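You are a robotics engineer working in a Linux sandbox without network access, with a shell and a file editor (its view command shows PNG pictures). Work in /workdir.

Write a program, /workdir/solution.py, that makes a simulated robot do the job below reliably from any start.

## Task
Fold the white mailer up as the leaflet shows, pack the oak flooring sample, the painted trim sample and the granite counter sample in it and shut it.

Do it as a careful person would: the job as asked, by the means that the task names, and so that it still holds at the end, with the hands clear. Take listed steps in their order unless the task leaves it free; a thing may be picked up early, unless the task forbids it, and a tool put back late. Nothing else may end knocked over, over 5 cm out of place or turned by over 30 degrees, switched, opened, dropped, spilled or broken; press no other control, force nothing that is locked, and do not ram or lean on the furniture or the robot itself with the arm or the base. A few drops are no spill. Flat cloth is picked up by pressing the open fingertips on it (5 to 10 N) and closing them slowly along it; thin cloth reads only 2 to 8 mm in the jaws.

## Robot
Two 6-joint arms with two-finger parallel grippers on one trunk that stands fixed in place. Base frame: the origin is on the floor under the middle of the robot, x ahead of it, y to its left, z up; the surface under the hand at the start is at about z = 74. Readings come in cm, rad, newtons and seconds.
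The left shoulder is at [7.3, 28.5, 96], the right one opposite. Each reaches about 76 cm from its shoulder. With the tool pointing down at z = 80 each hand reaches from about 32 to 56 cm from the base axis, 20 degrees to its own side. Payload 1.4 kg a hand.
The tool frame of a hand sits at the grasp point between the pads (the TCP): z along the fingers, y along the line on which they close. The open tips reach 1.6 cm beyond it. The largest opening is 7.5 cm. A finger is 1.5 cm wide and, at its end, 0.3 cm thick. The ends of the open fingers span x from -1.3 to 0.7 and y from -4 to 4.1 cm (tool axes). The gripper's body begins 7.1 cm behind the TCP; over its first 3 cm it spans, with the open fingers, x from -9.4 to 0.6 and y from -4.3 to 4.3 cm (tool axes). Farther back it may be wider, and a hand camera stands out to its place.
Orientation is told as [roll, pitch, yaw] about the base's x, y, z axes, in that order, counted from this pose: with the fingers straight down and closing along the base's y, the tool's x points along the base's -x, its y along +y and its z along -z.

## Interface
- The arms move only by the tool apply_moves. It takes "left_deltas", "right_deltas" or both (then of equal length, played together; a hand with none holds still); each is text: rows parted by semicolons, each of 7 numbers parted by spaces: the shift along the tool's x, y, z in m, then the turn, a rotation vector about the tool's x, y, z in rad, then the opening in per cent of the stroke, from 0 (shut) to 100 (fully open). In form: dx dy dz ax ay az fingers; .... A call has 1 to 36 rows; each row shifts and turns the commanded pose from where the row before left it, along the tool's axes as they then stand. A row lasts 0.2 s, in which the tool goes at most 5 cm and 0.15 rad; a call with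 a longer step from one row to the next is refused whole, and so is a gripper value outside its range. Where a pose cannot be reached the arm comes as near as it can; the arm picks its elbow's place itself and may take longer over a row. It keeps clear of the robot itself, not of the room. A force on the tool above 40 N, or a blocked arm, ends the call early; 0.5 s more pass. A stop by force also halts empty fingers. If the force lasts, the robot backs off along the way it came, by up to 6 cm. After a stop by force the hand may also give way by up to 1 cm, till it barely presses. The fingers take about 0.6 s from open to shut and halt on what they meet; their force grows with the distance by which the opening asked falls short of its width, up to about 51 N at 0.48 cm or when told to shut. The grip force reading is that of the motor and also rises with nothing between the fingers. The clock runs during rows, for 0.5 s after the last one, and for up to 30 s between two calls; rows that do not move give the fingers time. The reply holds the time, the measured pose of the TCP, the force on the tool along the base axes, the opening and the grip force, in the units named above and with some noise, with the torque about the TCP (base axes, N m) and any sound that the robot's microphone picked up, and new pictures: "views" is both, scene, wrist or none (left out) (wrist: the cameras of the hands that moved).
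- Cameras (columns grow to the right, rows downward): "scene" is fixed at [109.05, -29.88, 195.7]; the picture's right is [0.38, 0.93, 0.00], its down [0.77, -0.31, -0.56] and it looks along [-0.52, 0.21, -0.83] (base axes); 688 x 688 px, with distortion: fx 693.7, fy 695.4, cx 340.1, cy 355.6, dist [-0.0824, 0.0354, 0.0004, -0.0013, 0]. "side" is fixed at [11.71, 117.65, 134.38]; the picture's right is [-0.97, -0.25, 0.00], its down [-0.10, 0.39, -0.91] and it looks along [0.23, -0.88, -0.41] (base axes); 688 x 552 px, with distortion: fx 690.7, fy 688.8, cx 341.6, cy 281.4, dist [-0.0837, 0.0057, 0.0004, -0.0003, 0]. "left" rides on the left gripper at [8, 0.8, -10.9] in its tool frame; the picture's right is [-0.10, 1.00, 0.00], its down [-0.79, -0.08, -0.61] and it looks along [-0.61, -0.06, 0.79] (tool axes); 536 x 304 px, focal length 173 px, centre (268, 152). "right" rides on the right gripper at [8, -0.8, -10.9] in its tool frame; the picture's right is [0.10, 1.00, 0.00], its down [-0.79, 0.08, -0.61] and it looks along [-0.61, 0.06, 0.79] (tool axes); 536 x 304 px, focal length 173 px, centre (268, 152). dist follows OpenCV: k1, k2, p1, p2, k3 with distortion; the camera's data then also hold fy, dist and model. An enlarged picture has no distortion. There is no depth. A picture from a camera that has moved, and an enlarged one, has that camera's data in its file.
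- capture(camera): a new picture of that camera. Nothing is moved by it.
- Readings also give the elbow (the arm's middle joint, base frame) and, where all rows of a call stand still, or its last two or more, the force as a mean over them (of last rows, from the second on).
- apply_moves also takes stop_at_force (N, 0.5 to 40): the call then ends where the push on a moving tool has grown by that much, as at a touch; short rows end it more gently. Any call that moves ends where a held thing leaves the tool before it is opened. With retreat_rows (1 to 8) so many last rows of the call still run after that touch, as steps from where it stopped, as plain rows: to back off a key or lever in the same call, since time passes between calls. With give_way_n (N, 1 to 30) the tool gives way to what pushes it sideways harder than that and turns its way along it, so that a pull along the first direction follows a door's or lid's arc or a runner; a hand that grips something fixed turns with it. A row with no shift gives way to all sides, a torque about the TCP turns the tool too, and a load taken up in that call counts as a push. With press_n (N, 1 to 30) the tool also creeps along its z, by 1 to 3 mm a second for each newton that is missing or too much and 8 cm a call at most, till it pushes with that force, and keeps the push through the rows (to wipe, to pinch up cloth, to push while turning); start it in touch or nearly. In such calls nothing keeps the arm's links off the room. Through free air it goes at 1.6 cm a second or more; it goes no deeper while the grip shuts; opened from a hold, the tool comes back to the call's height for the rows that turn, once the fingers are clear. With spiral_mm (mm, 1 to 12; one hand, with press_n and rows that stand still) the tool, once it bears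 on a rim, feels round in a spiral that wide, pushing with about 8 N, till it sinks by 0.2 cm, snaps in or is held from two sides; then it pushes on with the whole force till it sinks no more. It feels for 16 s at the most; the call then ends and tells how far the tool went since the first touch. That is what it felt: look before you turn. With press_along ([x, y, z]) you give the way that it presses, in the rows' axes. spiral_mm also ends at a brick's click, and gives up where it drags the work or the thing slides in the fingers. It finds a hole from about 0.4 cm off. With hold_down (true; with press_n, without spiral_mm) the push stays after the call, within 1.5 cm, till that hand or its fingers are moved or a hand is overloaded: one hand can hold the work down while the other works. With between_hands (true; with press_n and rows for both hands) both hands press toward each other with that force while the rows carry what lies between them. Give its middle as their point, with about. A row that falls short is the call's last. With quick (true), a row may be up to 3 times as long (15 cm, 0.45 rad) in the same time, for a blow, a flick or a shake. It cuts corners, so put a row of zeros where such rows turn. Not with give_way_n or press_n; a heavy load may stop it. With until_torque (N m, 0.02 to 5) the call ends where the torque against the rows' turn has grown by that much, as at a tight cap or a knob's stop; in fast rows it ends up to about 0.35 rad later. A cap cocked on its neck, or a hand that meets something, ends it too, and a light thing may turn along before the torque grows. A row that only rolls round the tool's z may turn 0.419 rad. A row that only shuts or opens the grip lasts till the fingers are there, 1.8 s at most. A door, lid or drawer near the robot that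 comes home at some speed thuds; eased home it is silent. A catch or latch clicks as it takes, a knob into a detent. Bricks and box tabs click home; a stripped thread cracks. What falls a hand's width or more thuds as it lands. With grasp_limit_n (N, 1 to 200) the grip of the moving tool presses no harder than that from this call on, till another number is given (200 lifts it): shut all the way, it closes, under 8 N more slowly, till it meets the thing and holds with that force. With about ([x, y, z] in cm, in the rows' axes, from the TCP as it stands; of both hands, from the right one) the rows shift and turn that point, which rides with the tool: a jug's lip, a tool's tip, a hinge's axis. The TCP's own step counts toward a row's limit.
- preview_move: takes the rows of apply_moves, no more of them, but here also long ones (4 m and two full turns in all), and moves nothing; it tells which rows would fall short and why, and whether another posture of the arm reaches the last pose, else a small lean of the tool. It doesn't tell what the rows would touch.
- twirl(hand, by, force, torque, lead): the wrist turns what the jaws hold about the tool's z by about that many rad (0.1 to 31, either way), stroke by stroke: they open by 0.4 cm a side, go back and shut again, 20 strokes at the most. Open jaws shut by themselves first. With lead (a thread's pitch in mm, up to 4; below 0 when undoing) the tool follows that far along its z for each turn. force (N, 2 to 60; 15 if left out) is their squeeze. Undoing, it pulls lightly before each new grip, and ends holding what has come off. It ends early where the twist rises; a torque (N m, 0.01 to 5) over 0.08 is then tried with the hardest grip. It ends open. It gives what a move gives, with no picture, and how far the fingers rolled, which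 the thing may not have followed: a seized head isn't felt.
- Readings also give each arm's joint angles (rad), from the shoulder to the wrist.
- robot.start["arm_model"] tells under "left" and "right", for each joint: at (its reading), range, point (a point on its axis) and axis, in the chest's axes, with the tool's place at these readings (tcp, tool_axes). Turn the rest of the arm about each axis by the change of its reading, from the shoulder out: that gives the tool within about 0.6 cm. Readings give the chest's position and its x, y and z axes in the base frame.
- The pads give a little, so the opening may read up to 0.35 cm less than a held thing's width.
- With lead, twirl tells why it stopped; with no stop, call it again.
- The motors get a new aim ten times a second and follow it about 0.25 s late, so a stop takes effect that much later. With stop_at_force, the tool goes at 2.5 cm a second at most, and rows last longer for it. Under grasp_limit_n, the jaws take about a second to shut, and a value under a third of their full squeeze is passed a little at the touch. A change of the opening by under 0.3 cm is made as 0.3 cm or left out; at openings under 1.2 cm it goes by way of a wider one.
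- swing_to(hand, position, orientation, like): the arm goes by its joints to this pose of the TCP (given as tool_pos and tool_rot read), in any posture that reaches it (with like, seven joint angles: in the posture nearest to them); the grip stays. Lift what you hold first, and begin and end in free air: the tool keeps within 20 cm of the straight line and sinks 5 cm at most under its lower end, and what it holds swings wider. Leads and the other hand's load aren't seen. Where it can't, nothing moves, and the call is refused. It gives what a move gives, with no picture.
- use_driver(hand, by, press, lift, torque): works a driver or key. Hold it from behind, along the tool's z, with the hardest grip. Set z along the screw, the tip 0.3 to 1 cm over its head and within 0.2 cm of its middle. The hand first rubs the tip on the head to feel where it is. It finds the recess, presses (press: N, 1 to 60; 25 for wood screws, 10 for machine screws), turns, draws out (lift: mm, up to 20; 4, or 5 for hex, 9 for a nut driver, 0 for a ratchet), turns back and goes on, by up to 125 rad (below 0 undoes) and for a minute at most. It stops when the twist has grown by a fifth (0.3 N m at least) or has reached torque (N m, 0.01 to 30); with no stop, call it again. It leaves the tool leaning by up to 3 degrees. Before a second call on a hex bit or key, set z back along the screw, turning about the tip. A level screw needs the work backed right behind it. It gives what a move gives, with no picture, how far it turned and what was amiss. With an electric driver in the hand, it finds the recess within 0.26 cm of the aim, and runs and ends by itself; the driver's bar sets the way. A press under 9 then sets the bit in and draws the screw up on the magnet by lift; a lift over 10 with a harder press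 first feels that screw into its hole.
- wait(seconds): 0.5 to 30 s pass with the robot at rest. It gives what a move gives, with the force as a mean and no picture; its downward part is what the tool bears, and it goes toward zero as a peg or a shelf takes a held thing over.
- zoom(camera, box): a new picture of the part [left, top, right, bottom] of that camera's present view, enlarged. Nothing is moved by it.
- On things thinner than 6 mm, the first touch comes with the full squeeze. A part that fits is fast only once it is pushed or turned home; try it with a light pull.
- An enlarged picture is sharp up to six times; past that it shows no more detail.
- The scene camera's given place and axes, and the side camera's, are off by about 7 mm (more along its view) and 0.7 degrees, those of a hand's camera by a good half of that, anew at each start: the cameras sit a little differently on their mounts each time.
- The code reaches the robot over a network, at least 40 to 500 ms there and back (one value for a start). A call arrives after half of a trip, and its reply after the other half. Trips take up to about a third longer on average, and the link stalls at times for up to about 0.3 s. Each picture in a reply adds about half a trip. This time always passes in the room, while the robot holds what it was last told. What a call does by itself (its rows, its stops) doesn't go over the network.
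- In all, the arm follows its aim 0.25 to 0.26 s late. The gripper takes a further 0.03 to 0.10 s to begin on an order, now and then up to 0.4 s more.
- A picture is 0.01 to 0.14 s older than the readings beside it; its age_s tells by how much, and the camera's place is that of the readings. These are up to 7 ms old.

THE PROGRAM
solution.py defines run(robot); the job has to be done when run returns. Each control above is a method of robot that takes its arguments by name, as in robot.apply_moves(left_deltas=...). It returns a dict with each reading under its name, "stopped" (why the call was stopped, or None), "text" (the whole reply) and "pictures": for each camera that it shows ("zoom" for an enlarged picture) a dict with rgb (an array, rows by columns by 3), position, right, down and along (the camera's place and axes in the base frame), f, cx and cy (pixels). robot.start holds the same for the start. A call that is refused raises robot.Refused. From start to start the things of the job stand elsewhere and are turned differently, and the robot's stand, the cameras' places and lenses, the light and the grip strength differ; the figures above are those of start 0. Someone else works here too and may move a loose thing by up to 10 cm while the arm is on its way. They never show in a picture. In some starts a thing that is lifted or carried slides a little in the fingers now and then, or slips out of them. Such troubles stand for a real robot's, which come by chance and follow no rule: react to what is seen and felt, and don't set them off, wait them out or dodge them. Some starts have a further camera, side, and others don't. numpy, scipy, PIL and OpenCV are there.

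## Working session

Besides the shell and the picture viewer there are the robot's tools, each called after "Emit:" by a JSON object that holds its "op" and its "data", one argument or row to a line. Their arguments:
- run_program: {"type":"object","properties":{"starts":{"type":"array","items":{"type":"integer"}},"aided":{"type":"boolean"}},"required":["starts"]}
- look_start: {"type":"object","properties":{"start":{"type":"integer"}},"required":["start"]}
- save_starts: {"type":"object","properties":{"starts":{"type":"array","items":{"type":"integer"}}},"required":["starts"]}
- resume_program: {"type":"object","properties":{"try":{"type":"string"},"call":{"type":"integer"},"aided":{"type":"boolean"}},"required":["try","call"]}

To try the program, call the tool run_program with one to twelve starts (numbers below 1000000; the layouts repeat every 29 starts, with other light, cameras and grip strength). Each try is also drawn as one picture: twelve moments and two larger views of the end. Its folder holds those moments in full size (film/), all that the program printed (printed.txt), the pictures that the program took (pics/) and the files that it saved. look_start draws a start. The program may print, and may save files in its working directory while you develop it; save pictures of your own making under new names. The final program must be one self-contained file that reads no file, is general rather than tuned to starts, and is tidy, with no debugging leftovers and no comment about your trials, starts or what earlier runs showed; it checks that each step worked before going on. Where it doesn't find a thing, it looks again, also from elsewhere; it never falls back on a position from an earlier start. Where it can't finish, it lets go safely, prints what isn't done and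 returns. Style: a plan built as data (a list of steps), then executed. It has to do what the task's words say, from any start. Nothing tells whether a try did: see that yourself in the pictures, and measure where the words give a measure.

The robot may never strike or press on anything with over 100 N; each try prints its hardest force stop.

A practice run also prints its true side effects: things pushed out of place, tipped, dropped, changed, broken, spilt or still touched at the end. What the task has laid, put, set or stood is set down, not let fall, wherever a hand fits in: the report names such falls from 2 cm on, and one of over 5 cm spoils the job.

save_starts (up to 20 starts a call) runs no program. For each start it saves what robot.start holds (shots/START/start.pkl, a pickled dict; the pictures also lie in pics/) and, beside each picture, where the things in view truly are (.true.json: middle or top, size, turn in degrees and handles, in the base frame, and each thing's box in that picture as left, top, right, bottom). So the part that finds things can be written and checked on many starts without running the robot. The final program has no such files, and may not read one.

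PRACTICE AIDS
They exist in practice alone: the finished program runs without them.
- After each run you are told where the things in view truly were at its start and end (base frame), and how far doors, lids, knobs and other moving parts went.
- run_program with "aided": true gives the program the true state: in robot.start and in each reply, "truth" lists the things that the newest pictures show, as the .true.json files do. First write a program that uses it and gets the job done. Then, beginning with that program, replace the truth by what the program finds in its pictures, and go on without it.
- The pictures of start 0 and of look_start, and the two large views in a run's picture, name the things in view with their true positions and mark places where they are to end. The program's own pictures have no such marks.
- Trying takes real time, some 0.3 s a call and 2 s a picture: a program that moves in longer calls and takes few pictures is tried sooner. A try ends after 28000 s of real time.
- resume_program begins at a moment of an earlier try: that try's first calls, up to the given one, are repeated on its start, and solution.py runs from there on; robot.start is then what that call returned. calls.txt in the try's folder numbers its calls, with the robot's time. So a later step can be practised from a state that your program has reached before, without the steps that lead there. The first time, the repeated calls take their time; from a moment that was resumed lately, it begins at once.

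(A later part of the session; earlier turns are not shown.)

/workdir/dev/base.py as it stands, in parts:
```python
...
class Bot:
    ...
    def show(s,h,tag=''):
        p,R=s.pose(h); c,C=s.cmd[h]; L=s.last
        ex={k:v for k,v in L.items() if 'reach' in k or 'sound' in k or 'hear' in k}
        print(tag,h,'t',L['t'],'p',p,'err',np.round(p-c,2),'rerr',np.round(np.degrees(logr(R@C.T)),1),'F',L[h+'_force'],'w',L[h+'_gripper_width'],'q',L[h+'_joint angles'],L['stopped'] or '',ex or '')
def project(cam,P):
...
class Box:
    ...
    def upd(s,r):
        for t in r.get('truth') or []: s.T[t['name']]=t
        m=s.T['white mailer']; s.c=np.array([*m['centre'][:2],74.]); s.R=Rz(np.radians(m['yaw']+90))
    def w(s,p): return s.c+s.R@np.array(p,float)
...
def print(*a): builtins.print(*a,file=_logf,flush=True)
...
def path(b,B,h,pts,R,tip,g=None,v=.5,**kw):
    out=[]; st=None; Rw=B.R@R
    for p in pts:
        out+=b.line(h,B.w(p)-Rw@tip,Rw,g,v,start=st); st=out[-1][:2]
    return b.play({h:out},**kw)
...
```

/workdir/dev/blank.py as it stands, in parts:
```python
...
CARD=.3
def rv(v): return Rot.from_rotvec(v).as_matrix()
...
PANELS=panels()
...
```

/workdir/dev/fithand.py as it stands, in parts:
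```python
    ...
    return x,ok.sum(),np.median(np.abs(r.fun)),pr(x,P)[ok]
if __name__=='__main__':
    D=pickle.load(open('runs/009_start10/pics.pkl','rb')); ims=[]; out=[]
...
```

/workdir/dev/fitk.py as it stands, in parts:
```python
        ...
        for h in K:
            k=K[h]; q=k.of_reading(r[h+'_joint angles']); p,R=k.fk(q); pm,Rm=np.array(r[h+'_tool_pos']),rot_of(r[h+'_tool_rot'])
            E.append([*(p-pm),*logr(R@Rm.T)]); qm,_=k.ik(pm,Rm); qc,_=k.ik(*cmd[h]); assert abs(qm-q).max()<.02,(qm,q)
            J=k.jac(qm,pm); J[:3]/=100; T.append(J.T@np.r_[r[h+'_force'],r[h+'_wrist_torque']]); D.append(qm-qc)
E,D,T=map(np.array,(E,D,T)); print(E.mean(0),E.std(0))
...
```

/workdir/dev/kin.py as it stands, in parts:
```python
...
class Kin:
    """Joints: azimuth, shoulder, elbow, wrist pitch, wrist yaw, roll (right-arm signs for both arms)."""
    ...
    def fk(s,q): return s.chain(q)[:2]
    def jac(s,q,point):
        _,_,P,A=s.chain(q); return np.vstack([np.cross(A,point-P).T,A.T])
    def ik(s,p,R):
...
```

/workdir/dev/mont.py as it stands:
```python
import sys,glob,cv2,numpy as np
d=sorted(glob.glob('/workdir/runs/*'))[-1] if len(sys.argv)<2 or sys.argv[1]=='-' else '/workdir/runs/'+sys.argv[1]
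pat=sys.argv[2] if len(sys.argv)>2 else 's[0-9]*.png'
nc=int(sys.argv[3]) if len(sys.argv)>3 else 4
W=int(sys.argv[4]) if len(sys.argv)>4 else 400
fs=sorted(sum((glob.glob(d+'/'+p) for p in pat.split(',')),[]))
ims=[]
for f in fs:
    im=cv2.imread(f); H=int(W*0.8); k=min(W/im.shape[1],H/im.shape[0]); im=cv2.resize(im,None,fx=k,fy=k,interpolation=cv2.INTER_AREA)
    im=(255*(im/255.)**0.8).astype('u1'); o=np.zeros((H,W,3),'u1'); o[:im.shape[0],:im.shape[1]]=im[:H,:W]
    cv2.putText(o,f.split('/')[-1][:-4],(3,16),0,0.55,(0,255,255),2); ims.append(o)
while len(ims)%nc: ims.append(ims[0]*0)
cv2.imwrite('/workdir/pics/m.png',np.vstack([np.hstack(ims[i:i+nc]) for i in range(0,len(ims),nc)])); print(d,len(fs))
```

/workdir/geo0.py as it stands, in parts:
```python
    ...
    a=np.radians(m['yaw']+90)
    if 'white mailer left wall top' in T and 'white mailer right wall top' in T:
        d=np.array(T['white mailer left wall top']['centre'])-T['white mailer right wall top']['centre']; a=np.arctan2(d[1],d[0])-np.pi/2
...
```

```bash
cd /workdir
head -8 runs/010_start10/log.txt | cut -c1-260; python dev/mont.py 010_start10 's0[0-3].png' 2 700
```

```text
 right t 5.9 p [ 38.29 -13.51  75.79] err [0.19 0.2  1.39] rerr [ 0.8 -0.  -0.2] F [-1.8, -0.9, 7.2] w 7.49 q [0.421, 0.756, 0.0, 1.71, 0.668, 1.559, 0.389]  
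  ANG 0 down [38.4, -13.7, 74.1] -88.0 0 {}
 right t 8.6 p [38.35 -6.59 76.06] err [ 0.25 -0.88  1.66] rerr [-0.8 -0.  -0.2] F [-2.5, -3.6, 6.0] w 7.49 q [0.574, 0.869, 0.0, 1.482, 0.799, 1.581, 0.543]  
  ANG 1 moved 8 [38.3, -8.3, 74.1] -91.0 0 {}
 right t 10.6 p [39.81 -5.46 76.08] err [1.71 0.25 1.68] rerr [ 1.3 -3.3 -1.1] F [2.5, -0.3, 6.7] w 7.49 q [0.632, 0.897, 0.0, 1.415, 0.77, 1.587, 0.016]  
  ANG 2 turned 34 [38.0, -8.1, 74.1] -91.0 0 {}
 right t 12.9 p [35.25 -0.83 76.28] err [ 2.15 -1.12  2.88] rerr [-1.2 -3.  -0.4] F [6.1, -1.4, 9.7] w 7.46 q [0.735, 0.869, 0.0, 1.463, 0.785, 1.621, 0.707]  
  ANG 3 back, -5,+14 [35.5, -3.5, 74.1] -95.0 0 {}
/workdir/runs/010_start10 4
```

View /workdir/pics/m.png

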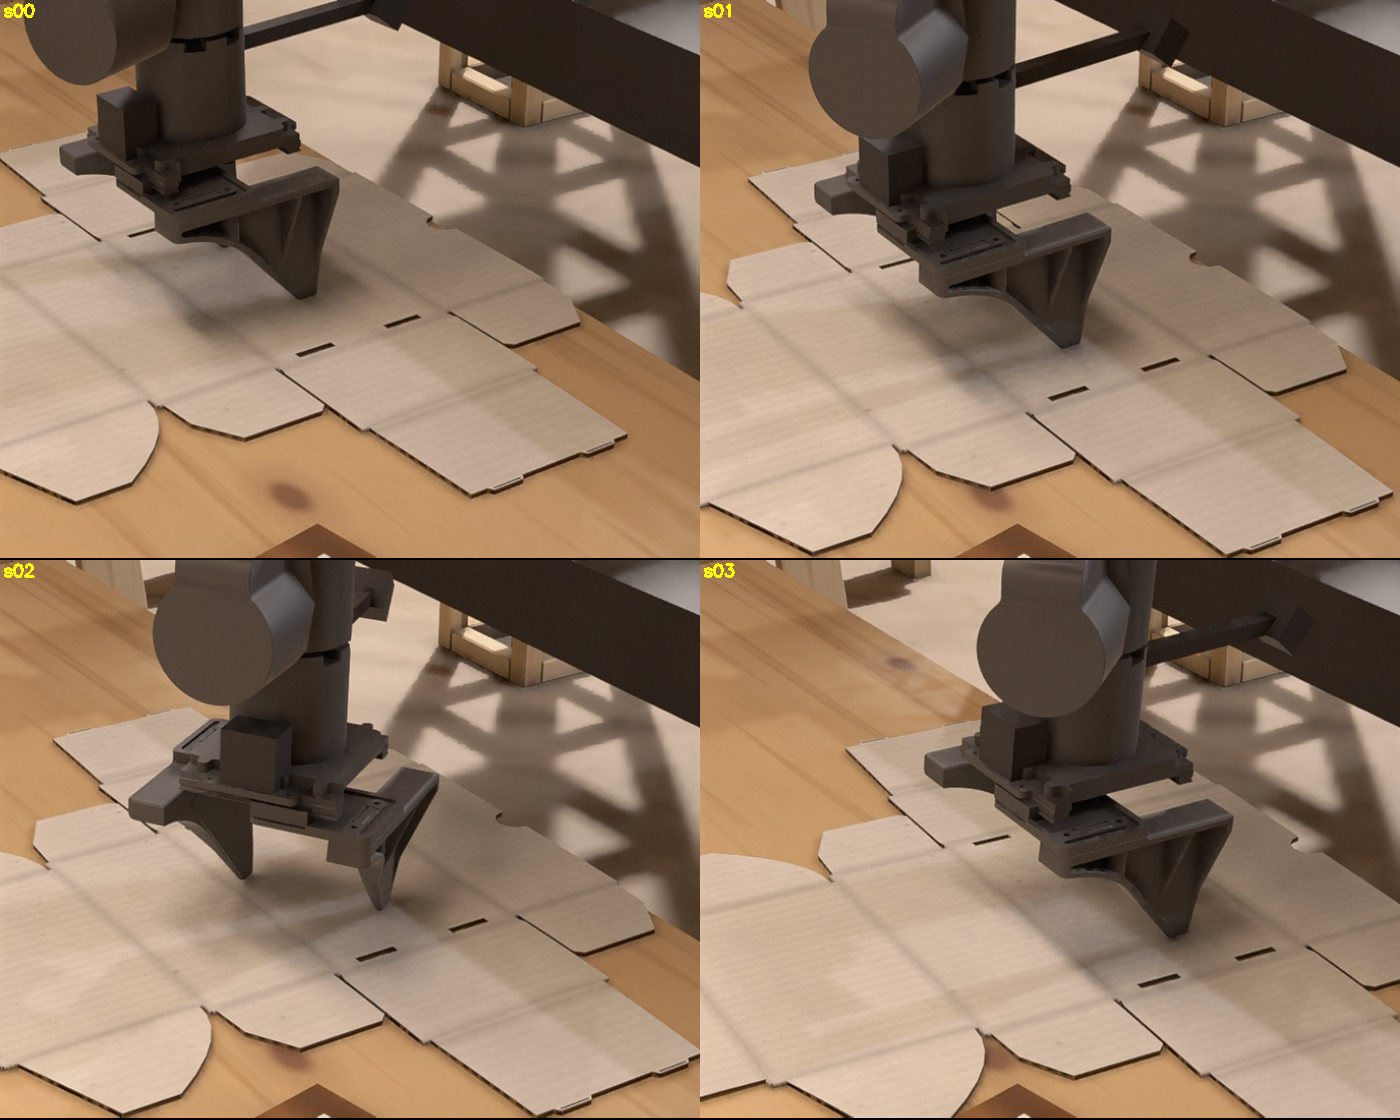

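```bash
cd /workdir
cat > dev/sim.py <<'E'
"""My own rough stand-in for the robot and the blank, for planning motions."""
import sys,os; sys.path.insert(0,os.path.dirname(__file__))
import numpy as np, mujoco, cv2, pickle
from scipy.spatial.transform import Rotation as Rot
from scipy.spatial import ConvexHull
from blank import PANELS,CARD
from kin import Kin
R0=np.diag([-1.,1,-1]); rv=lambda v:Rot.from_rotvec(v).as_matrix(); logr=lambda R:Rot.from_matrix(R).as_rotvec()
KP=np.array([70,69,63,15.7,12.8,11.2]); KD=np.array([5,5,5,1.2,1.1,.9]); FR=np.array([.3,.7,.65,.14,.12,.07])
HANDS=('left','right'); SIDE={'left':1,'right':-1}
S=lambda v:' '.join('%.6f'%(x/100) for x in np.ravel(v))
def boxv(x0,x1,y0,y1,z0,z1): return np.array([(x,y,z) for x in(x0,x1) for y in(y0,y1) for z in(z0,z1)],float)
def cyl(a,b,r,n=10):
    a,b=np.array(a,float),np.array(b,float); d=(b-a)/np.linalg.norm(b-a); u=np.cross(d,[.3,.5,.81]); u/=np.linalg.norm(u); v=np.cross(d,u)
    return np.array([p+r*(u*np.cos(t)+v*np.sin(t)) for p in(a,b) for t in np.arange(n)*2*np.pi/n])
SAMPLES={'oak flooring sample':((10,5.4,1.6),.06,(120,62,38)),'painted trim sample':((9,5.4,1.6),.045,(110,140,105)),'granite counter sample':((7.6,5,1.6),.164,(110,100,95))}
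class World:
    def __init__(s,box,samples,edge=26.,mu_card=.4,mu_pad=1.,mu_fin=.7,mu_table=.35):
        s.meshes={}; s.col={}; 
        def G(name,v,col,attr=''):
            s.meshes[name]=np.array(v,float); s.col[name]=col; return '<geom name="%s" type="mesh" mesh="%s" %s/>'%(name,name,attr)
        def arm(h):
            k=h[0]; bit,oth=(2,4) if k=='l' else (4,2); A='contype="%d" conaffinity="1" friction="%.2f .003 .0001" priority="2" mass="%%g"'%(bit,mu_fin); D=(45,45,48)
            J=lambda i,ax:'<joint name="%s%d" axis="%s" armature="%g" damping="%g" frictionloss="%g" solreffriction="0.005 1" solimpfriction="0.99 0.999 0.001"/>'%(k,i,ax,.03 if i<3 else .004,KD[i],FR[i])
            fing=''
            for sg,f in((1,'p'),(-1,'n')):
                M=lambda v:np.array(v,float)*[1,sg,1]; th=lambda z:.3+(1.6-z)*.29
                sec=lambda z,x0,y0=.06:[(x0,y0,z),(.55,y0,z),(x0,th(z)*.6,z),(.55,th(z),z)]
                fing+='<body name="%s%s" gravcomp="1"><joint name="%s%s" type="slide" axis="0 %d 0" range="0 .0375" armature="1.5" damping="120" solreflimit=".004 1"/>'%(k,f,k,f,sg)
                fing+=G(k+f+'pad',M([(x,y,z) for y in(0,.1) for x,z in((-.6,1.6),(.55,1.6),(.55,-3),(-2.4,-3),(-2.4,-.3))]),D,(A%.005).replace('%.2f .003'%mu_fin,'%.2f .003'%mu_pad)+' condim="4"')
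                fing+=G(k+f+'blade',M(sec(1.6,-.6)+sec(-2.4,-4.8)+sec(-4.4,-6.8)),D,A%.03)
                fing+=G(k+f+'web',M([(x,y,z) for y in(.06,1.3) for x,z in((-4.8,-2.4),(-9.4,-4.4),(-4.8,-4.4))]),D,A%.01)
                fing+=G(k+f+'base',M(boxv(-9.4,.6,.06,2.1,-5.6,-4.4)),D,A%.03)+'</body>'
            hand=G(k+'rail',boxv(-9.4,.6,-4.3,4.3,-7.8,-5.65),D,A%.2)+G(k+'barrel',cyl((-4.43,0,-7.8),(-4.43,0,-13.5),2.9),D,A%.25)+G(k+'motor',boxv(-9.4,-7.3,-1.4,1.4,-11,-7.8),D,A%.03)
            hand+=G(k+'mast',boxv(-1.6,8.4,-.45+.4*SIDE[h],.45+.4*SIDE[h],-12.6,-11.7),D,A%.01)+G(k+'cam',boxv(-1,1,-1,1,-1,1)@rv([0,.66,0])+[8.65,.85*SIDE[h],-11.75],D,A%.02)
            e=Kin.L2*np.array([-np.sin(Kin.BEND),0,np.cos(Kin.BEND)])
            return ('<body name="%sb0" pos="%s" gravcomp="1">'%(k,S([6,30*SIDE[h],96]))+J(0,'0 0 1')+G(k+'sh',cyl((2,-3,0),(2,3,0),3.4),D,A%.5)+
              '<body pos="%s" gravcomp="1">'%S([2,0,0])+J(1,'0 1 0')+G(k+'up',cyl((0,0,0),(0,0,Kin.L1),3),(200,200,205),A%1)+
              '<body pos="%s" gravcomp="1">'%S([0,0,Kin.L1])+J(2,'0 1 0')+G(k+'fore',cyl((-6,0,2),e,2.7),(200,200,205),A%.8)+G(k+'elb',cyl((0,-3.5,0),(0,3.5,0),3.4),D,A%.2)+
              '<body pos="%s" gravcomp="1">'%S(e)+J(3,'0 1 0')+G(k+'w1',cyl((0,-3.3,0),(0,3.3,0),3),D,A%.3)+G(k+'w2',cyl((2.9,0,Kin.L3),(7,0,Kin.L3),3),D,A%.1)+G(k+'w3',boxv(2,5,-2,2,0,Kin.L3),D,A%.1)+
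              '<body pos="%s" gravcomp="1">'%S([0,0,Kin.L3])+J(4,'1 0 0')+G(k+'w4',cyl((0,0,-2.5),(0,0,3.1),2.9),D,A%.3)+
              '<body name="%stool" pos="%s" gravcomp="1">'%(k,S(Kin.TOOL))+J(5,'0 0 1').replace('<joint','<joint pos="%s"'%S(-Kin.TOOL))+hand+fing+'</body>'*6)
        s.len={}
        def panel(n,o0):
            par,o,ax,poly=PANELS[n]; o=np.array([*o,0.]); p=np.array(poly,float)
            x='<body name="%s" pos="%s">'%(n,S(o-o0))
            if par is None: x='<body name="floor" pos="%s" euler="0 0 %g"><freejoint name="floor"/>'%(S([box[0],box[1],74+CARD/2]),np.radians(box[2]))
            else:
                a=np.array(ax,float); on=p[np.abs((p-o[:2])@[-a[1],a[0]])<1e-3]@a; s.len[n]=on.max()-on.min()
                x+='<joint name="%s" axis="%g %g 0" range="-2 3.002" armature="%g" damping="%g" stiffness="1" solreflimit=".004 1" solimplimit=".99 .999 .001"/>'%(n,*ax,2e-6*s.len[n],2e-4*s.len[n])
            x+=G(n,[(a-o[0],b-o[1],z) for a,b in p for z in(-CARD/2,CARD/2)],(215,200,180),'density="160" contype="1" conaffinity="7" friction="%g .001 .0001"'%mu_card)
            return x+''.join(panel(c,o) for c in PANELS if PANELS[c][0]==n)+'</body>'
        body=arm('left')+arm('right')+panel('floor',np.zeros(3))
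        for n,(x,y,yaw,*z) in samples.items():
            d,m,c=SAMPLES[n]; k=n.split()[0]; body+='<body name="%s" pos="%s" euler="0 0 %g"><freejoint name="%s"/>'%(k,S([x,y,74.8+sum(z)]),np.radians(yaw),k)+G(k,boxv(-1,1,-1,1,-1,1)*d/2,c,'mass="%g" contype="1" conaffinity="7" friction=".45 .002 .0001"'%m)+'</body>'
        st='<geom name="table" type="box" pos="%s" size="%s" contype="1" conaffinity="7" priority="1" friction="%g .001 .0001"/>'%(S([edge+45,-5,72]),S([45,62,2]),mu_table); s.meshes['table']=boxv(-45,45,-62,62,-2,2); s.col['table']=(205,145,80)
        st+=G('beam',boxv(-5,13,-38,38,85,91.5),(30,30,33),'contype="1" conaffinity="1"')+G('leaflet',[(edge+47+dx+t,y,z) for dx,z in((0,74),(9,100)) for t in(0,.5) for y in(-2,45)],(220,215,205),'contype="1" conaffinity="7"')
        ex=''.join('<exclude body1="%s" body2="%s"/>'%(a+k,b+k) for k in'LR' for a,b in(('outer','inner'),))+''.join('<exclude body1="floor" body2="inner%s"/>'%k for k in 'LR')
        xml='<mujoco><compiler angle="radian"/><option timestep=".002" integrator="implicitfast" cone="elliptic" impratio="5"><flag multiccd="enable"/></option><default><geom solref=".005 1" solimp=".97 .995 .0005"/></default><asset>'+''.join('<mesh name="%s" vertex="%s"/>'%(n,S(v)) for n,v in s.meshes.items() if n!='table')+'</asset><worldbody>'+st+body+'</worldbody><contact>'+ex+'</contact><equality>'+''.join('<joint joint1="%sp" joint2="%sn" solref=".004 1" solimp=".99 .999 .001"/>'%(k,k) for k in'lr')+'</equality></mujoco>'
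        s.m=m=mujoco.MjModel.from_xml_string(xml); s.d=mujoco.MjData(m); s.faces={}
        for n,v in s.meshes.items():
            h=ConvexHull(v); F={}
            for e,t in zip(h.equations,h.simplices): F.setdefault(tuple(np.round(e,3)),set()).update(t)
            out=[]
            for e,idx in F.items():
                p=v[list(idx)]; c=p.mean(0); u=(p[0]-c); w=np.cross(e[:3],u); out.append((np.array(e[:3]),p[np.argsort(np.arctan2((p-c)@w,(p-c)@u))]))
            s.faces[n]=out
    def pose(s,n):
        g=s.m.geom(n)
        if n=='table': return s.d.geom_xpos[g.id]*100,np.eye(3)
        b=g.bodyid[0]; return s.d.xpos[b]*100,s.d.xmat[b].reshape(3,3)
    def draw(s,pos,C,f,W,H,cx=None,cy=None,lines=True):
        cx=W/2 if cx is None else cx; cy=H/2 if cy is None else cy
        im=np.zeros((H,W,3),'u1'); im[:]=(120,100,85); zb=np.zeros((H,W),'f4'); L=np.array([.35,.25,.9])
        for n,F in s.faces.items():
            p,R=s.pose(n); A=C.T@R; t=C.T@(p-pos)
            for nr,v in F:
                q=v@A.T+t; nc=A@nr; d=nc@q[0]
                if d>=-1e-4 or q[:,2].max()<1.5: continue
                if q[:,2].min()<1.5:
                    o=[]
                    for a,b in zip(q,np.roll(q,-1,0)):
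                        if a[2]>=1.5: o.append(a)
                        if (a[2]-1.5)*(b[2]-1.5)<0: o.append(a+(b-a)*(1.5-a[2])/(b[2]-a[2]))
                    q=np.array(o)
                u=q[:,:2]/q[:,2:]*f+[cx,cy]; x0,y0=np.maximum(np.floor(u.min(0)),0).astype(int); x1,y1=np.minimum(np.ceil(u.max(0))+1,[W,H]).astype(int)
                if x1<=x0 or y1<=y0: continue
                mk=np.zeros((y1-y0,x1-x0),'u1'); pts=np.round((u-[x0,y0])*16).astype('i4'); cv2.fillConvexPoly(mk,pts,1,8,4)
                if lines: cv2.polylines(mk,[pts],True,2,1,8,4)
                iz=(nc[0]*(np.arange(x0,x1)-cx)[None]/f+nc[1]*(np.arange(y0,y1)-cy)[:,None]/f+nc[2])/d; iz=np.minimum(iz,1/q[:,2].min())
                k=(mk>0)&(iz>zb[y0:y1,x0:x1]); zb[y0:y1,x0:x1][k]=iz[k]; c=np.array(s.col[n],float)
                if n in PANELS and abs(nr[2])<.5: c=np.array([95.,65,40])
                if lines and c[0]<50: c=c*2.2 if n[0]=='l' else c*[2.6,2,2]
                c=c*(.62+.38*((R@nr)@L))
                im[y0:y1,x0:x1][k]=c; im[y0:y1,x0:x1][k&(mk==2)]=c*.55
        return im
class Refused(Exception): pass
class Robot:
    Refused=Refused
    def __init__(s,box=(38,0,0),samples=None,edge=26.,seed=0,err=0.,crease=.75,pics=False,**kw):
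        if samples is None: samples={'oak flooring sample':(48,36,30),'painted trim sample':(52,-35,100),'granite counter sample':(38,-38,10)}
        s.w=World(box,samples,edge,**kw); s.m,s.d=m,d=s.w.m,s.w.d; s.rng=rng=np.random.default_rng(seed); s.K={h:Kin(SIDE[h]) for h in HANDS}; s.names=list(samples); s.pics=pics
        s.qi={h:np.array([m.joint(h[0]+str(i)).qposadr[0] for i in range(6)]) for h in HANDS}; s.vi={h:np.array([m.joint(h[0]+str(i)).dofadr[0] for i in range(6)]) for h in HANDS}
        s.fq={h:[m.joint(h[0]+f).qposadr[0] for f in'pn'] for h in HANDS}; s.fv={h:[m.joint(h[0]+f).dofadr[0] for f in'pn'] for h in HANDS}
        s.off={h:err*rng.normal(size=6)*np.radians([.3,.3,.4,.8,.6,.8]) for h in HANDS}; s.mount={h:(err*rng.normal(size=3)*.2,err*rng.normal(size=3)*.004) for h in HANDS}
        s.cmd={'left':(np.array([27,15.,97]),R0),'right':(np.array([27,-28.,99]),R0)}; s.aim={h:s.K[h].ik(*s.cmd[h])[0] for h in HANDS}; s.servo={h:s.aim[h].copy() for h in HANDS}
        s.g={h:7.5 for h in HANDS}; s.gs=dict(s.g); s.lim={h:51. for h in HANDS}
        for h in HANDS: d.qpos[s.qi[h]]=s.aim[h]+s.off[h]; d.qpos[s.fq[h]]=.0375
        s.cn=list(s.w.len); s.cj=np.array([m.joint(n).id for n in s.cn]); s.cq=m.jnt_qposadr[s.cj]; s.cl=np.array([s.w.len[n] for n in s.cn]); n=len(s.cn)
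        s.org=np.zeros(n); s.sg=np.ones(n); s.set=np.zeros(n); s.emax=np.zeros(n); s.Mc=crease; s.locked=set(); s.sounds=[]; s.film=[]; s.every=0; s.hits={}; s.near={}; s.calls=0
        s.own={h:[m.geom(g).id for g in s.w.meshes if g[0]==h[0] and m.geom(g).contype[0] in(2,4) and g[1:] not in('sh','up','elb','ppad','npad')] for h in HANDS}
        mujoco.mj_forward(m,d); s.tick(10); s.start=s.reply('both')
    STATE='cmd aim servo g gs lim org sg set emax locked'.split()
    def save(s): return pickle.dumps(({k:getattr(s,k) for k in s.STATE},s.d.qpos.copy(),s.d.time))
    def load(s,b):
        a,q,t=pickle.loads(b); s.__dict__.update(a); s.d.qpos[:]=q; s.d.time=t; mujoco.mj_forward(s.m,s.d); s.tick(2)
    def angles(s): return dict(zip(s.cn,np.degrees(s.d.qpos[s.cq])))
    def tick(s,n=1):
        m,d=s.m,s.d
        for _ in range(n):
            th=np.degrees(d.qpos[s.cq]); rest=s.org+s.sg*s.set; fl=s.sg*(th-rest)<-8; s.org[fl]=rest[fl]; s.sg[fl]*=-1; s.set[fl]=0
            e=s.sg*(th-s.org); s.set=np.where(e>8,np.maximum(s.set,np.minimum(.5*e-1,e-8)),s.set); s.set+=np.where((e>8)&(s.set<.6*e),(.6*e-s.set)*.02/4,0); s.emax=np.maximum(s.emax,np.abs(th))
            k=s.Mc*s.cl/np.maximum(10,.5*s.emax)*57.3/100; rest=s.org+s.sg*s.set; A=dict(zip(s.cn,th))
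            for c in'LR':
                if c not in s.locked and A['outer'+c]>82 and A['top'+c]+A['inner'+c]+A['outer'+c]>265 and A['top'+c]>50: s.locked.add(c); s.sounds.append('a click')
                if c in s.locked:
                    for n in('outer','top','inner'): i=s.cn.index(n+c); k[i]=4; rest[i]=90
            m.jnt_stiffness[s.cj]=k; m.qpos_spring[s.cq]=np.radians(rest)
            for h in HANDS: s.servo[h]+=(s.aim[h]-s.servo[h])*.14; s.gs[h]+=np.clip(s.g[h]-s.gs[h],-.25,.25)
            for _ in range(5):
                for h in HANDS:
                    d.qfrc_applied[s.vi[h]]=KP*(s.servo[h]+s.off[h]-d.qpos[s.qi[h]]); w=d.qpos[s.fq[h]].sum()*100
                    d.qfrc_applied[s.fv[h]]=np.clip(106*(s.gs[h]-w-(.5 if s.gs[h]<.01 else 0)),-s.lim[h],51)
                mujoco.mj_step(m,d,2)
            if s.every and int(d.time/s.every)!=int((d.time-.02)/s.every): s.snap()
    def snap(s,tag=''): s.film.append((s.d.time,tag,s.d.qpos.copy()))
    def touching(s):
        out={}; f=np.zeros(6)
        for i,c in enumerate(s.d.contact):
            a,b=(s.m.geom(g).name for g in c.geom); ra,rb=(s.m.geom_contype[g]>1 for g in c.geom)
            if ra or rb or 'leaflet' in(a,b) or 'beam' in(a,b):
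                mujoco.mj_contactForce(s.m,s.d,i,f); k=(a,b) if ra else (b,a); out[k]=out.get(k,0)+f[0]
        return out
    def gap(s):
        best=(99,'',''); B=s.m.geom('beam').id; X=s.d.geom_xpos; rb=s.m.geom_rbound
        for a,b in[(a,b) for a in s.own['left'] for b in s.own['right']]+[(a,B) for h in HANDS for a in s.own[h]]:
            if (np.linalg.norm(X[a]-X[b])-rb[a]-rb[b])*100<min(best[0],5):
                x=mujoco.mj_geomDistance(s.m,s.d,a,b,.05,None)*100
                if x<best[0]: best=(x,s.m.geom(a).name,s.m.geom(b).name)
        return best
    def read(s,h): q=s.d.qpos[s.qi[h]]-s.off[h]; return q,*s.K[h].fk(q)
    def force(s,h):
        q,p,R=s.read(h); J=s.K[h].jac(q,p); J[:3]/=100; t=KP*(s.servo[h]-q)-KD*s.d.qvel[s.vi[h]]; return -np.linalg.solve(J@J.T+1e-4*np.eye(6),J@t)
    def truth(s):
        p,R=s.w.pose('floor'); T=[{'name':'white mailer','centre':list(p),'yaw':np.degrees(np.arctan2(R[1,0],R[0,0]))-90,'tilt':np.degrees(np.arccos(min(1,R[2,2])))}]
        N={'fear':'front ear','bear':'back ear','outer':'outer wall','top':'wall top','inner':'inner wall','wing':'lid wing','front':'front wall','back':'back wall','lid':'lid','tuck':'tuck flap'}
        for n,a in s.angles().items(): T.append({'name':'white mailer '+(N[n] if n in N else {'L':'left ','R':'right '}[n[-1]]+N[n[:-1]]),'now':a})
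        for n in s.names: p,R=s.w.pose(n.split()[0]); T.append({'name':n,'centre':list(p),'yaw':np.degrees(np.arctan2(R[1,0],R[0,0]))})
        return T
    def camera(s,name):
        if name in HANDS:
            k=SIDE[name]; c=np.array([8,.8*k,-10.9]); C=np.array([[-.1*k,1,0],[-.79,-.08*k,-.61],[-.61,-.06*k,.79]]).T; C=Rot.from_matrix(C).as_matrix()
            _,p,R=s.read(name); pt,Rt=s.w.pose(name[0]+'rail'); dp,dr=s.mount[name]; nom=(p+R@c,R@C); tr=(pt+Rt@(c+dp),Rt@rv(dr)@C); f,W,H=173,536,304
        else:
            pos=np.array([20,95,140.]); al=np.array([40,0,74])-pos; al/=np.linalg.norm(al); r=np.cross(al,[0,0,1]); r/=np.linalg.norm(r); nom=tr=(pos,np.c_[r,np.cross(al,r),al]); f,W,H=690,688,552
        return nom,tr,f,W,H
    def picture(s,name,box=None):
        nom,tr,f,W,H=s.camera(name); cx,cy=W/2,H/2
        if box is not None: k=min(W/(box[2]-box[0]),H/(box[3]-box[1])); f*=k; cx=(cx-box[0])*k; cy=(cy-box[1])*k; W,H=int((box[2]-box[0])*k),int((box[3]-box[1])*k)
        rgb=cv2.resize(s.w.draw(*tr,2*f,2*W,2*H,2*cx+.5,2*cy+.5,False),(W,H),interpolation=cv2.INTER_AREA) if s.pics else np.zeros((H,W,3),'u1')
        return dict(rgb=rgb,position=nom[0],right=nom[1][:,0],down=nom[1][:,1],along=nom[1][:,2],f=f,cx=cx,cy=cy)
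    def reply(s,views=None,stopped=None,**ex):
        s.calls+=1; r={'t':round(s.d.time,1),'stopped':stopped,'text':' '.join(s.sounds),'pictures':{},'truth':s.truth(),**ex}; s.sounds=[]
        for h in HANDS:
            q,p,R=s.read(h); F=s.force(h); k=-SIDE[h]; w=s.d.qpos[s.fq[h]].sum()*100
            r.update({h+'_tool_pos':list(np.round(p,2)),h+'_tool_rot':list(Rot.from_matrix(R@R0).as_euler('xyz')),h+'_force':[round(float(x),1) for x in F[:3]],h+'_wrist_torque':list(F[3:]),h+'_gripper_width':round(float(w),2),h+'_gripper_force':float(abs(s.d.qfrc_applied[s.fv[h][0]])),h+'_joint angles':[k*q[0],q[1],0,q[2],q[3],k*q[4]+np.pi/2,k*q[5]]})
        for c in{'both':('scene','side','left','right'),'scene':('scene','side'),'wrist':HANDS}.get(views,()): r['pictures'][c]=s.picture(c)
        return r
    def apply_moves(s,left_deltas=None,right_deltas=None,views=None,stop_at_force=None,grasp_limit_n=None,quick=False):
        rows={h:np.array([r.split() for r in t.split(';')],float) for h,t in(('left',left_deltas),('right',right_deltas)) if t}; n=len(next(iter(rows.values()))); k=3 if quick else 1
        for h,r in rows.items():
            if len(r)!=n or n>36 or np.linalg.norm(r[:,:3],axis=1).max()>.0501*k or np.linalg.norm(r[:,3:6],axis=1).max()>.1501*k or r[:,6].min()<0 or r[:,6].max()>100: raise Refused('bad rows')
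            if grasp_limit_n: s.lim[h]=min(51,grasp_limit_n)
        s.tick(12); ex={}; stopped=None; F0={h:s.force(h)[:3] for h in rows}
        for i in range(n):
            a={h:s.cmd[h] for h in rows}; N=10
            if stop_at_force: N=max(10,int(max(np.linalg.norm(r[i,:3]) for r in rows.values())*100/2.5/.02))
            for j in range(1,N+1):
                for h,r in rows.items():
                    p,R=a[h]; p=p+R@r[i,:3]*100*j/N; R=R@rv(r[i,3:6]*j/N); q,mg=s.K[h].ik(p,R); s.cmd[h]=(p,R); s.g[h]=r[i,6]*.075
                    if mg<0: ex[h+' hand out of reach, approached as far as the arm can']='row %d q %s margin %.2f'%(i+1,np.round(q,2),mg); q=np.clip(q,s.K[h].lo,s.K[h].hi)
                    s.aim[h]=q
                s.tick()
                if j%5==0:
                    for h in rows:
                        F=s.force(h)[:3]; u=a[h][1]@rows[h][i,:3]; u=u/(np.linalg.norm(u)+1e-9)
                        if np.linalg.norm(F)>46 or (stop_at_force and -(F-F0[h])@u>stop_at_force): stopped='force %s %.0f'%(h,np.linalg.norm(F))
                    if stopped: break
            for k,v in s.touching().items(): s.hits[k]=max(s.hits.get(k,0),v)
            g=s.gap()
            if g[0]<s.near.get('d',99): s.near={'d':round(g[0],1),'a':g[1],'b':g[2],'t':round(s.d.time,1)}
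            if stopped:
                for h in rows: s.cmd[h]=s.read(h)[1:]; s.aim[h]=s.read(h)[0]
                break
            if all(np.abs(r[i,:6]).max()<1e-7 for r in rows.values()):
                for _ in range(40):
                    if all(abs(s.g[h]-s.gs[h])<.01 for h in rows): break
                    s.tick()
        for h in rows:
            if any(k.startswith(h) for k in ex): s.cmd[h]=s.K[h].fk(s.aim[h])
        s.tick(25); return s.reply(views,stopped,**ex)
    def wait(s,seconds): s.tick(int(seconds/.02)); return s.reply()
    def capture(s,camera): s.tick(10); r=s.reply(); r['pictures'][camera]=s.picture(camera); return r
    def zoom(s,camera,box): s.tick(10); r=s.reply(); r['pictures']['zoom']=s.picture(camera,box); return r
    def sheet(s,views=((-60,25),),cols=4,size=420,span=44,film=None,at=(0,0,6),out='/workdir/pics/m.png'):
        q0=s.d.qpos.copy(); ims=[]
        for t,tag,q in film or s.film:
            s.d.qpos[:]=q; mujoco.mj_kinematics(s.m,s.d); p,R=s.w.pose('floor'); c=p+R@np.array(at,float)
            for az,el in views:
                az,el=np.radians([az,el]); al=-np.array([-np.cos(az)*np.cos(el),-np.sin(az)*np.cos(el),np.sin(el)]); r=np.cross(al,[0,0,1]); r/=np.linalg.norm(r)
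                keep=s.w.faces; s.w.faces={k:v for k,v in keep.items() if k not in('beam','leaflet') and k[1:] not in('sh','up','elb','fore')}
                im=s.w.draw(c-150*al,np.c_[r,np.cross(al,r),al],size*150/span,size,int(size*.8))[...,::-1].copy(); s.w.faces=keep
                cv2.putText(im,'%.1f %s'%(t,tag),(3,14),0,.5,(0,255,255),1); ims.append(im)
        while len(ims)%cols: ims.append(ims[0]*0)
        cv2.imwrite(out,np.vstack([np.hstack(ims[i:i+cols]) for i in range(0,len(ims),cols)])); s.d.qpos[:]=q0; mujoco.mj_forward(s.m,s.d)
if __name__=='__main__':
    import time; r=Robot(pics=True); t=time.time(); r.wait(5); print('5s in',time.time()-t,r.d.ncon,r.reply()['left_tool_pos']); r.snap(); r.sheet(views=((-60,25),(0,40)),cols=2,size=700,span=90)
    t=time.time(); r.capture('left'); print(time.time()-t)
E
python dev/sim.py
```

```text
5s in 0.3203756809234619 72 [np.float64(27.0), np.float64(15.0), np.float64(97.0)]
0.042268991470336914
```

```bash
cd /workdir && ls && ls dev runs && wc -l dev/*.py
```

```text
dev
geo0.py
pics
rect0.py
runs
shots
solution.py
start0
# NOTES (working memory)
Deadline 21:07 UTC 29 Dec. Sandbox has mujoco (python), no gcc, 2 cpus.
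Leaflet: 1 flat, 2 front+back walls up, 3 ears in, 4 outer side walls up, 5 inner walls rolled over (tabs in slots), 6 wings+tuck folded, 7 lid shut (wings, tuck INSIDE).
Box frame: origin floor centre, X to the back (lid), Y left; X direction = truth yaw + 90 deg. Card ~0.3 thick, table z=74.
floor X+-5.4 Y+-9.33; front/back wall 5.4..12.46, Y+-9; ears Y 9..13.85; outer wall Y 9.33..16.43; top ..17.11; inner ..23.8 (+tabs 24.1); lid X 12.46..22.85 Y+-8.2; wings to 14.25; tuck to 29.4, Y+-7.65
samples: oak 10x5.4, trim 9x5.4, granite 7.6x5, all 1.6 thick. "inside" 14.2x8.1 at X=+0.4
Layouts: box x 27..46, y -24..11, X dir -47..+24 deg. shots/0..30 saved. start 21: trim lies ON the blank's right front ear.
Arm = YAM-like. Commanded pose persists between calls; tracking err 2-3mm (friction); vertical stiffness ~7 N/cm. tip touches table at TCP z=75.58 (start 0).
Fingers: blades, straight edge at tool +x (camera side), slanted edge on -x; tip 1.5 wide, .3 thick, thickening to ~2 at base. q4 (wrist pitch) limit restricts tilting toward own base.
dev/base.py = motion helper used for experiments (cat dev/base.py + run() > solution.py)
REAL SIM IS SLOW: ~8 s real per sim s + ~4.5 min overhead per run. log to log.txt not print (reply echoes prints). dev/last.sh shows log+montage (pics/m.png)
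Friction-lift of flat flap edge w/ fingertip works up to ~20deg w/ 4-8N preload (lateral arm stiffness ~2.7N/cm, deadband .5cm), then slips; crease elastic at <=8deg, k~0.8 Ncm/deg per 10.5cm. Holding with 12N slid at ~9N push.
Starts in one run_program call run IN PARALLEL (>=4). Reply costs ~1.5k tokens per start. dev/lg.sh RUN shows log; dev/mont.py RUN 'pattern' cols width -> pics/m.png
Friction lift WORKS with open jaws, INNER pad face of outer finger, tool tilt 10deg toward flap, N=7.5N radial + 2.5N tangential, hold hand ~22N (ear to 83deg, inner wall to 68). Outer face of closed fingers slipped at 22deg.
Crease set: 83->40, 68->33, 22->8.5, 6->0.4; peak moment at ~15deg then softens. When a row is 'out of reach' the commanded pose resets (must resync).
Run 009: ear set: 70->33,118->59,154->78,172->92 (1s), 172 held +5s ->103 (CREEP). inner wall 154/top 26 -> 82/10 (inner yields first, top little). Over-bend by pushing with closed tip along arc r=3.6..5 works.
Single-point hold: blank PIVOTS if push line misses the hold point (start 24).
data: runs/009_start3/prev.pkl (previews), runs/009_start10/pics.pkl (hand cam pics), runs/009_*/log.pkl (cmd vs readings)
dev:
base.py
blank.py
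fithand.py
fitk.py
kin.py
lg.sh
mont.py
rectall.py
sim.py

runs:
003_start0
004_start0
005_start7
006_start7
007_start7
008_start14
008_start24
008_start3
008_start7
009_start10
009_start24
009_start25
009_start3
009_start7
010_start10
010_start2
010_start3
010_start4
010_start7
   90 dev/base.py
   28 dev/blank.py
   45 dev/fithand.py
   16 dev/fitk.py
   29 dev/kin.py
   13 dev/mont.py
   14 dev/rectall.py
  228 dev/sim.py
  463 total
```

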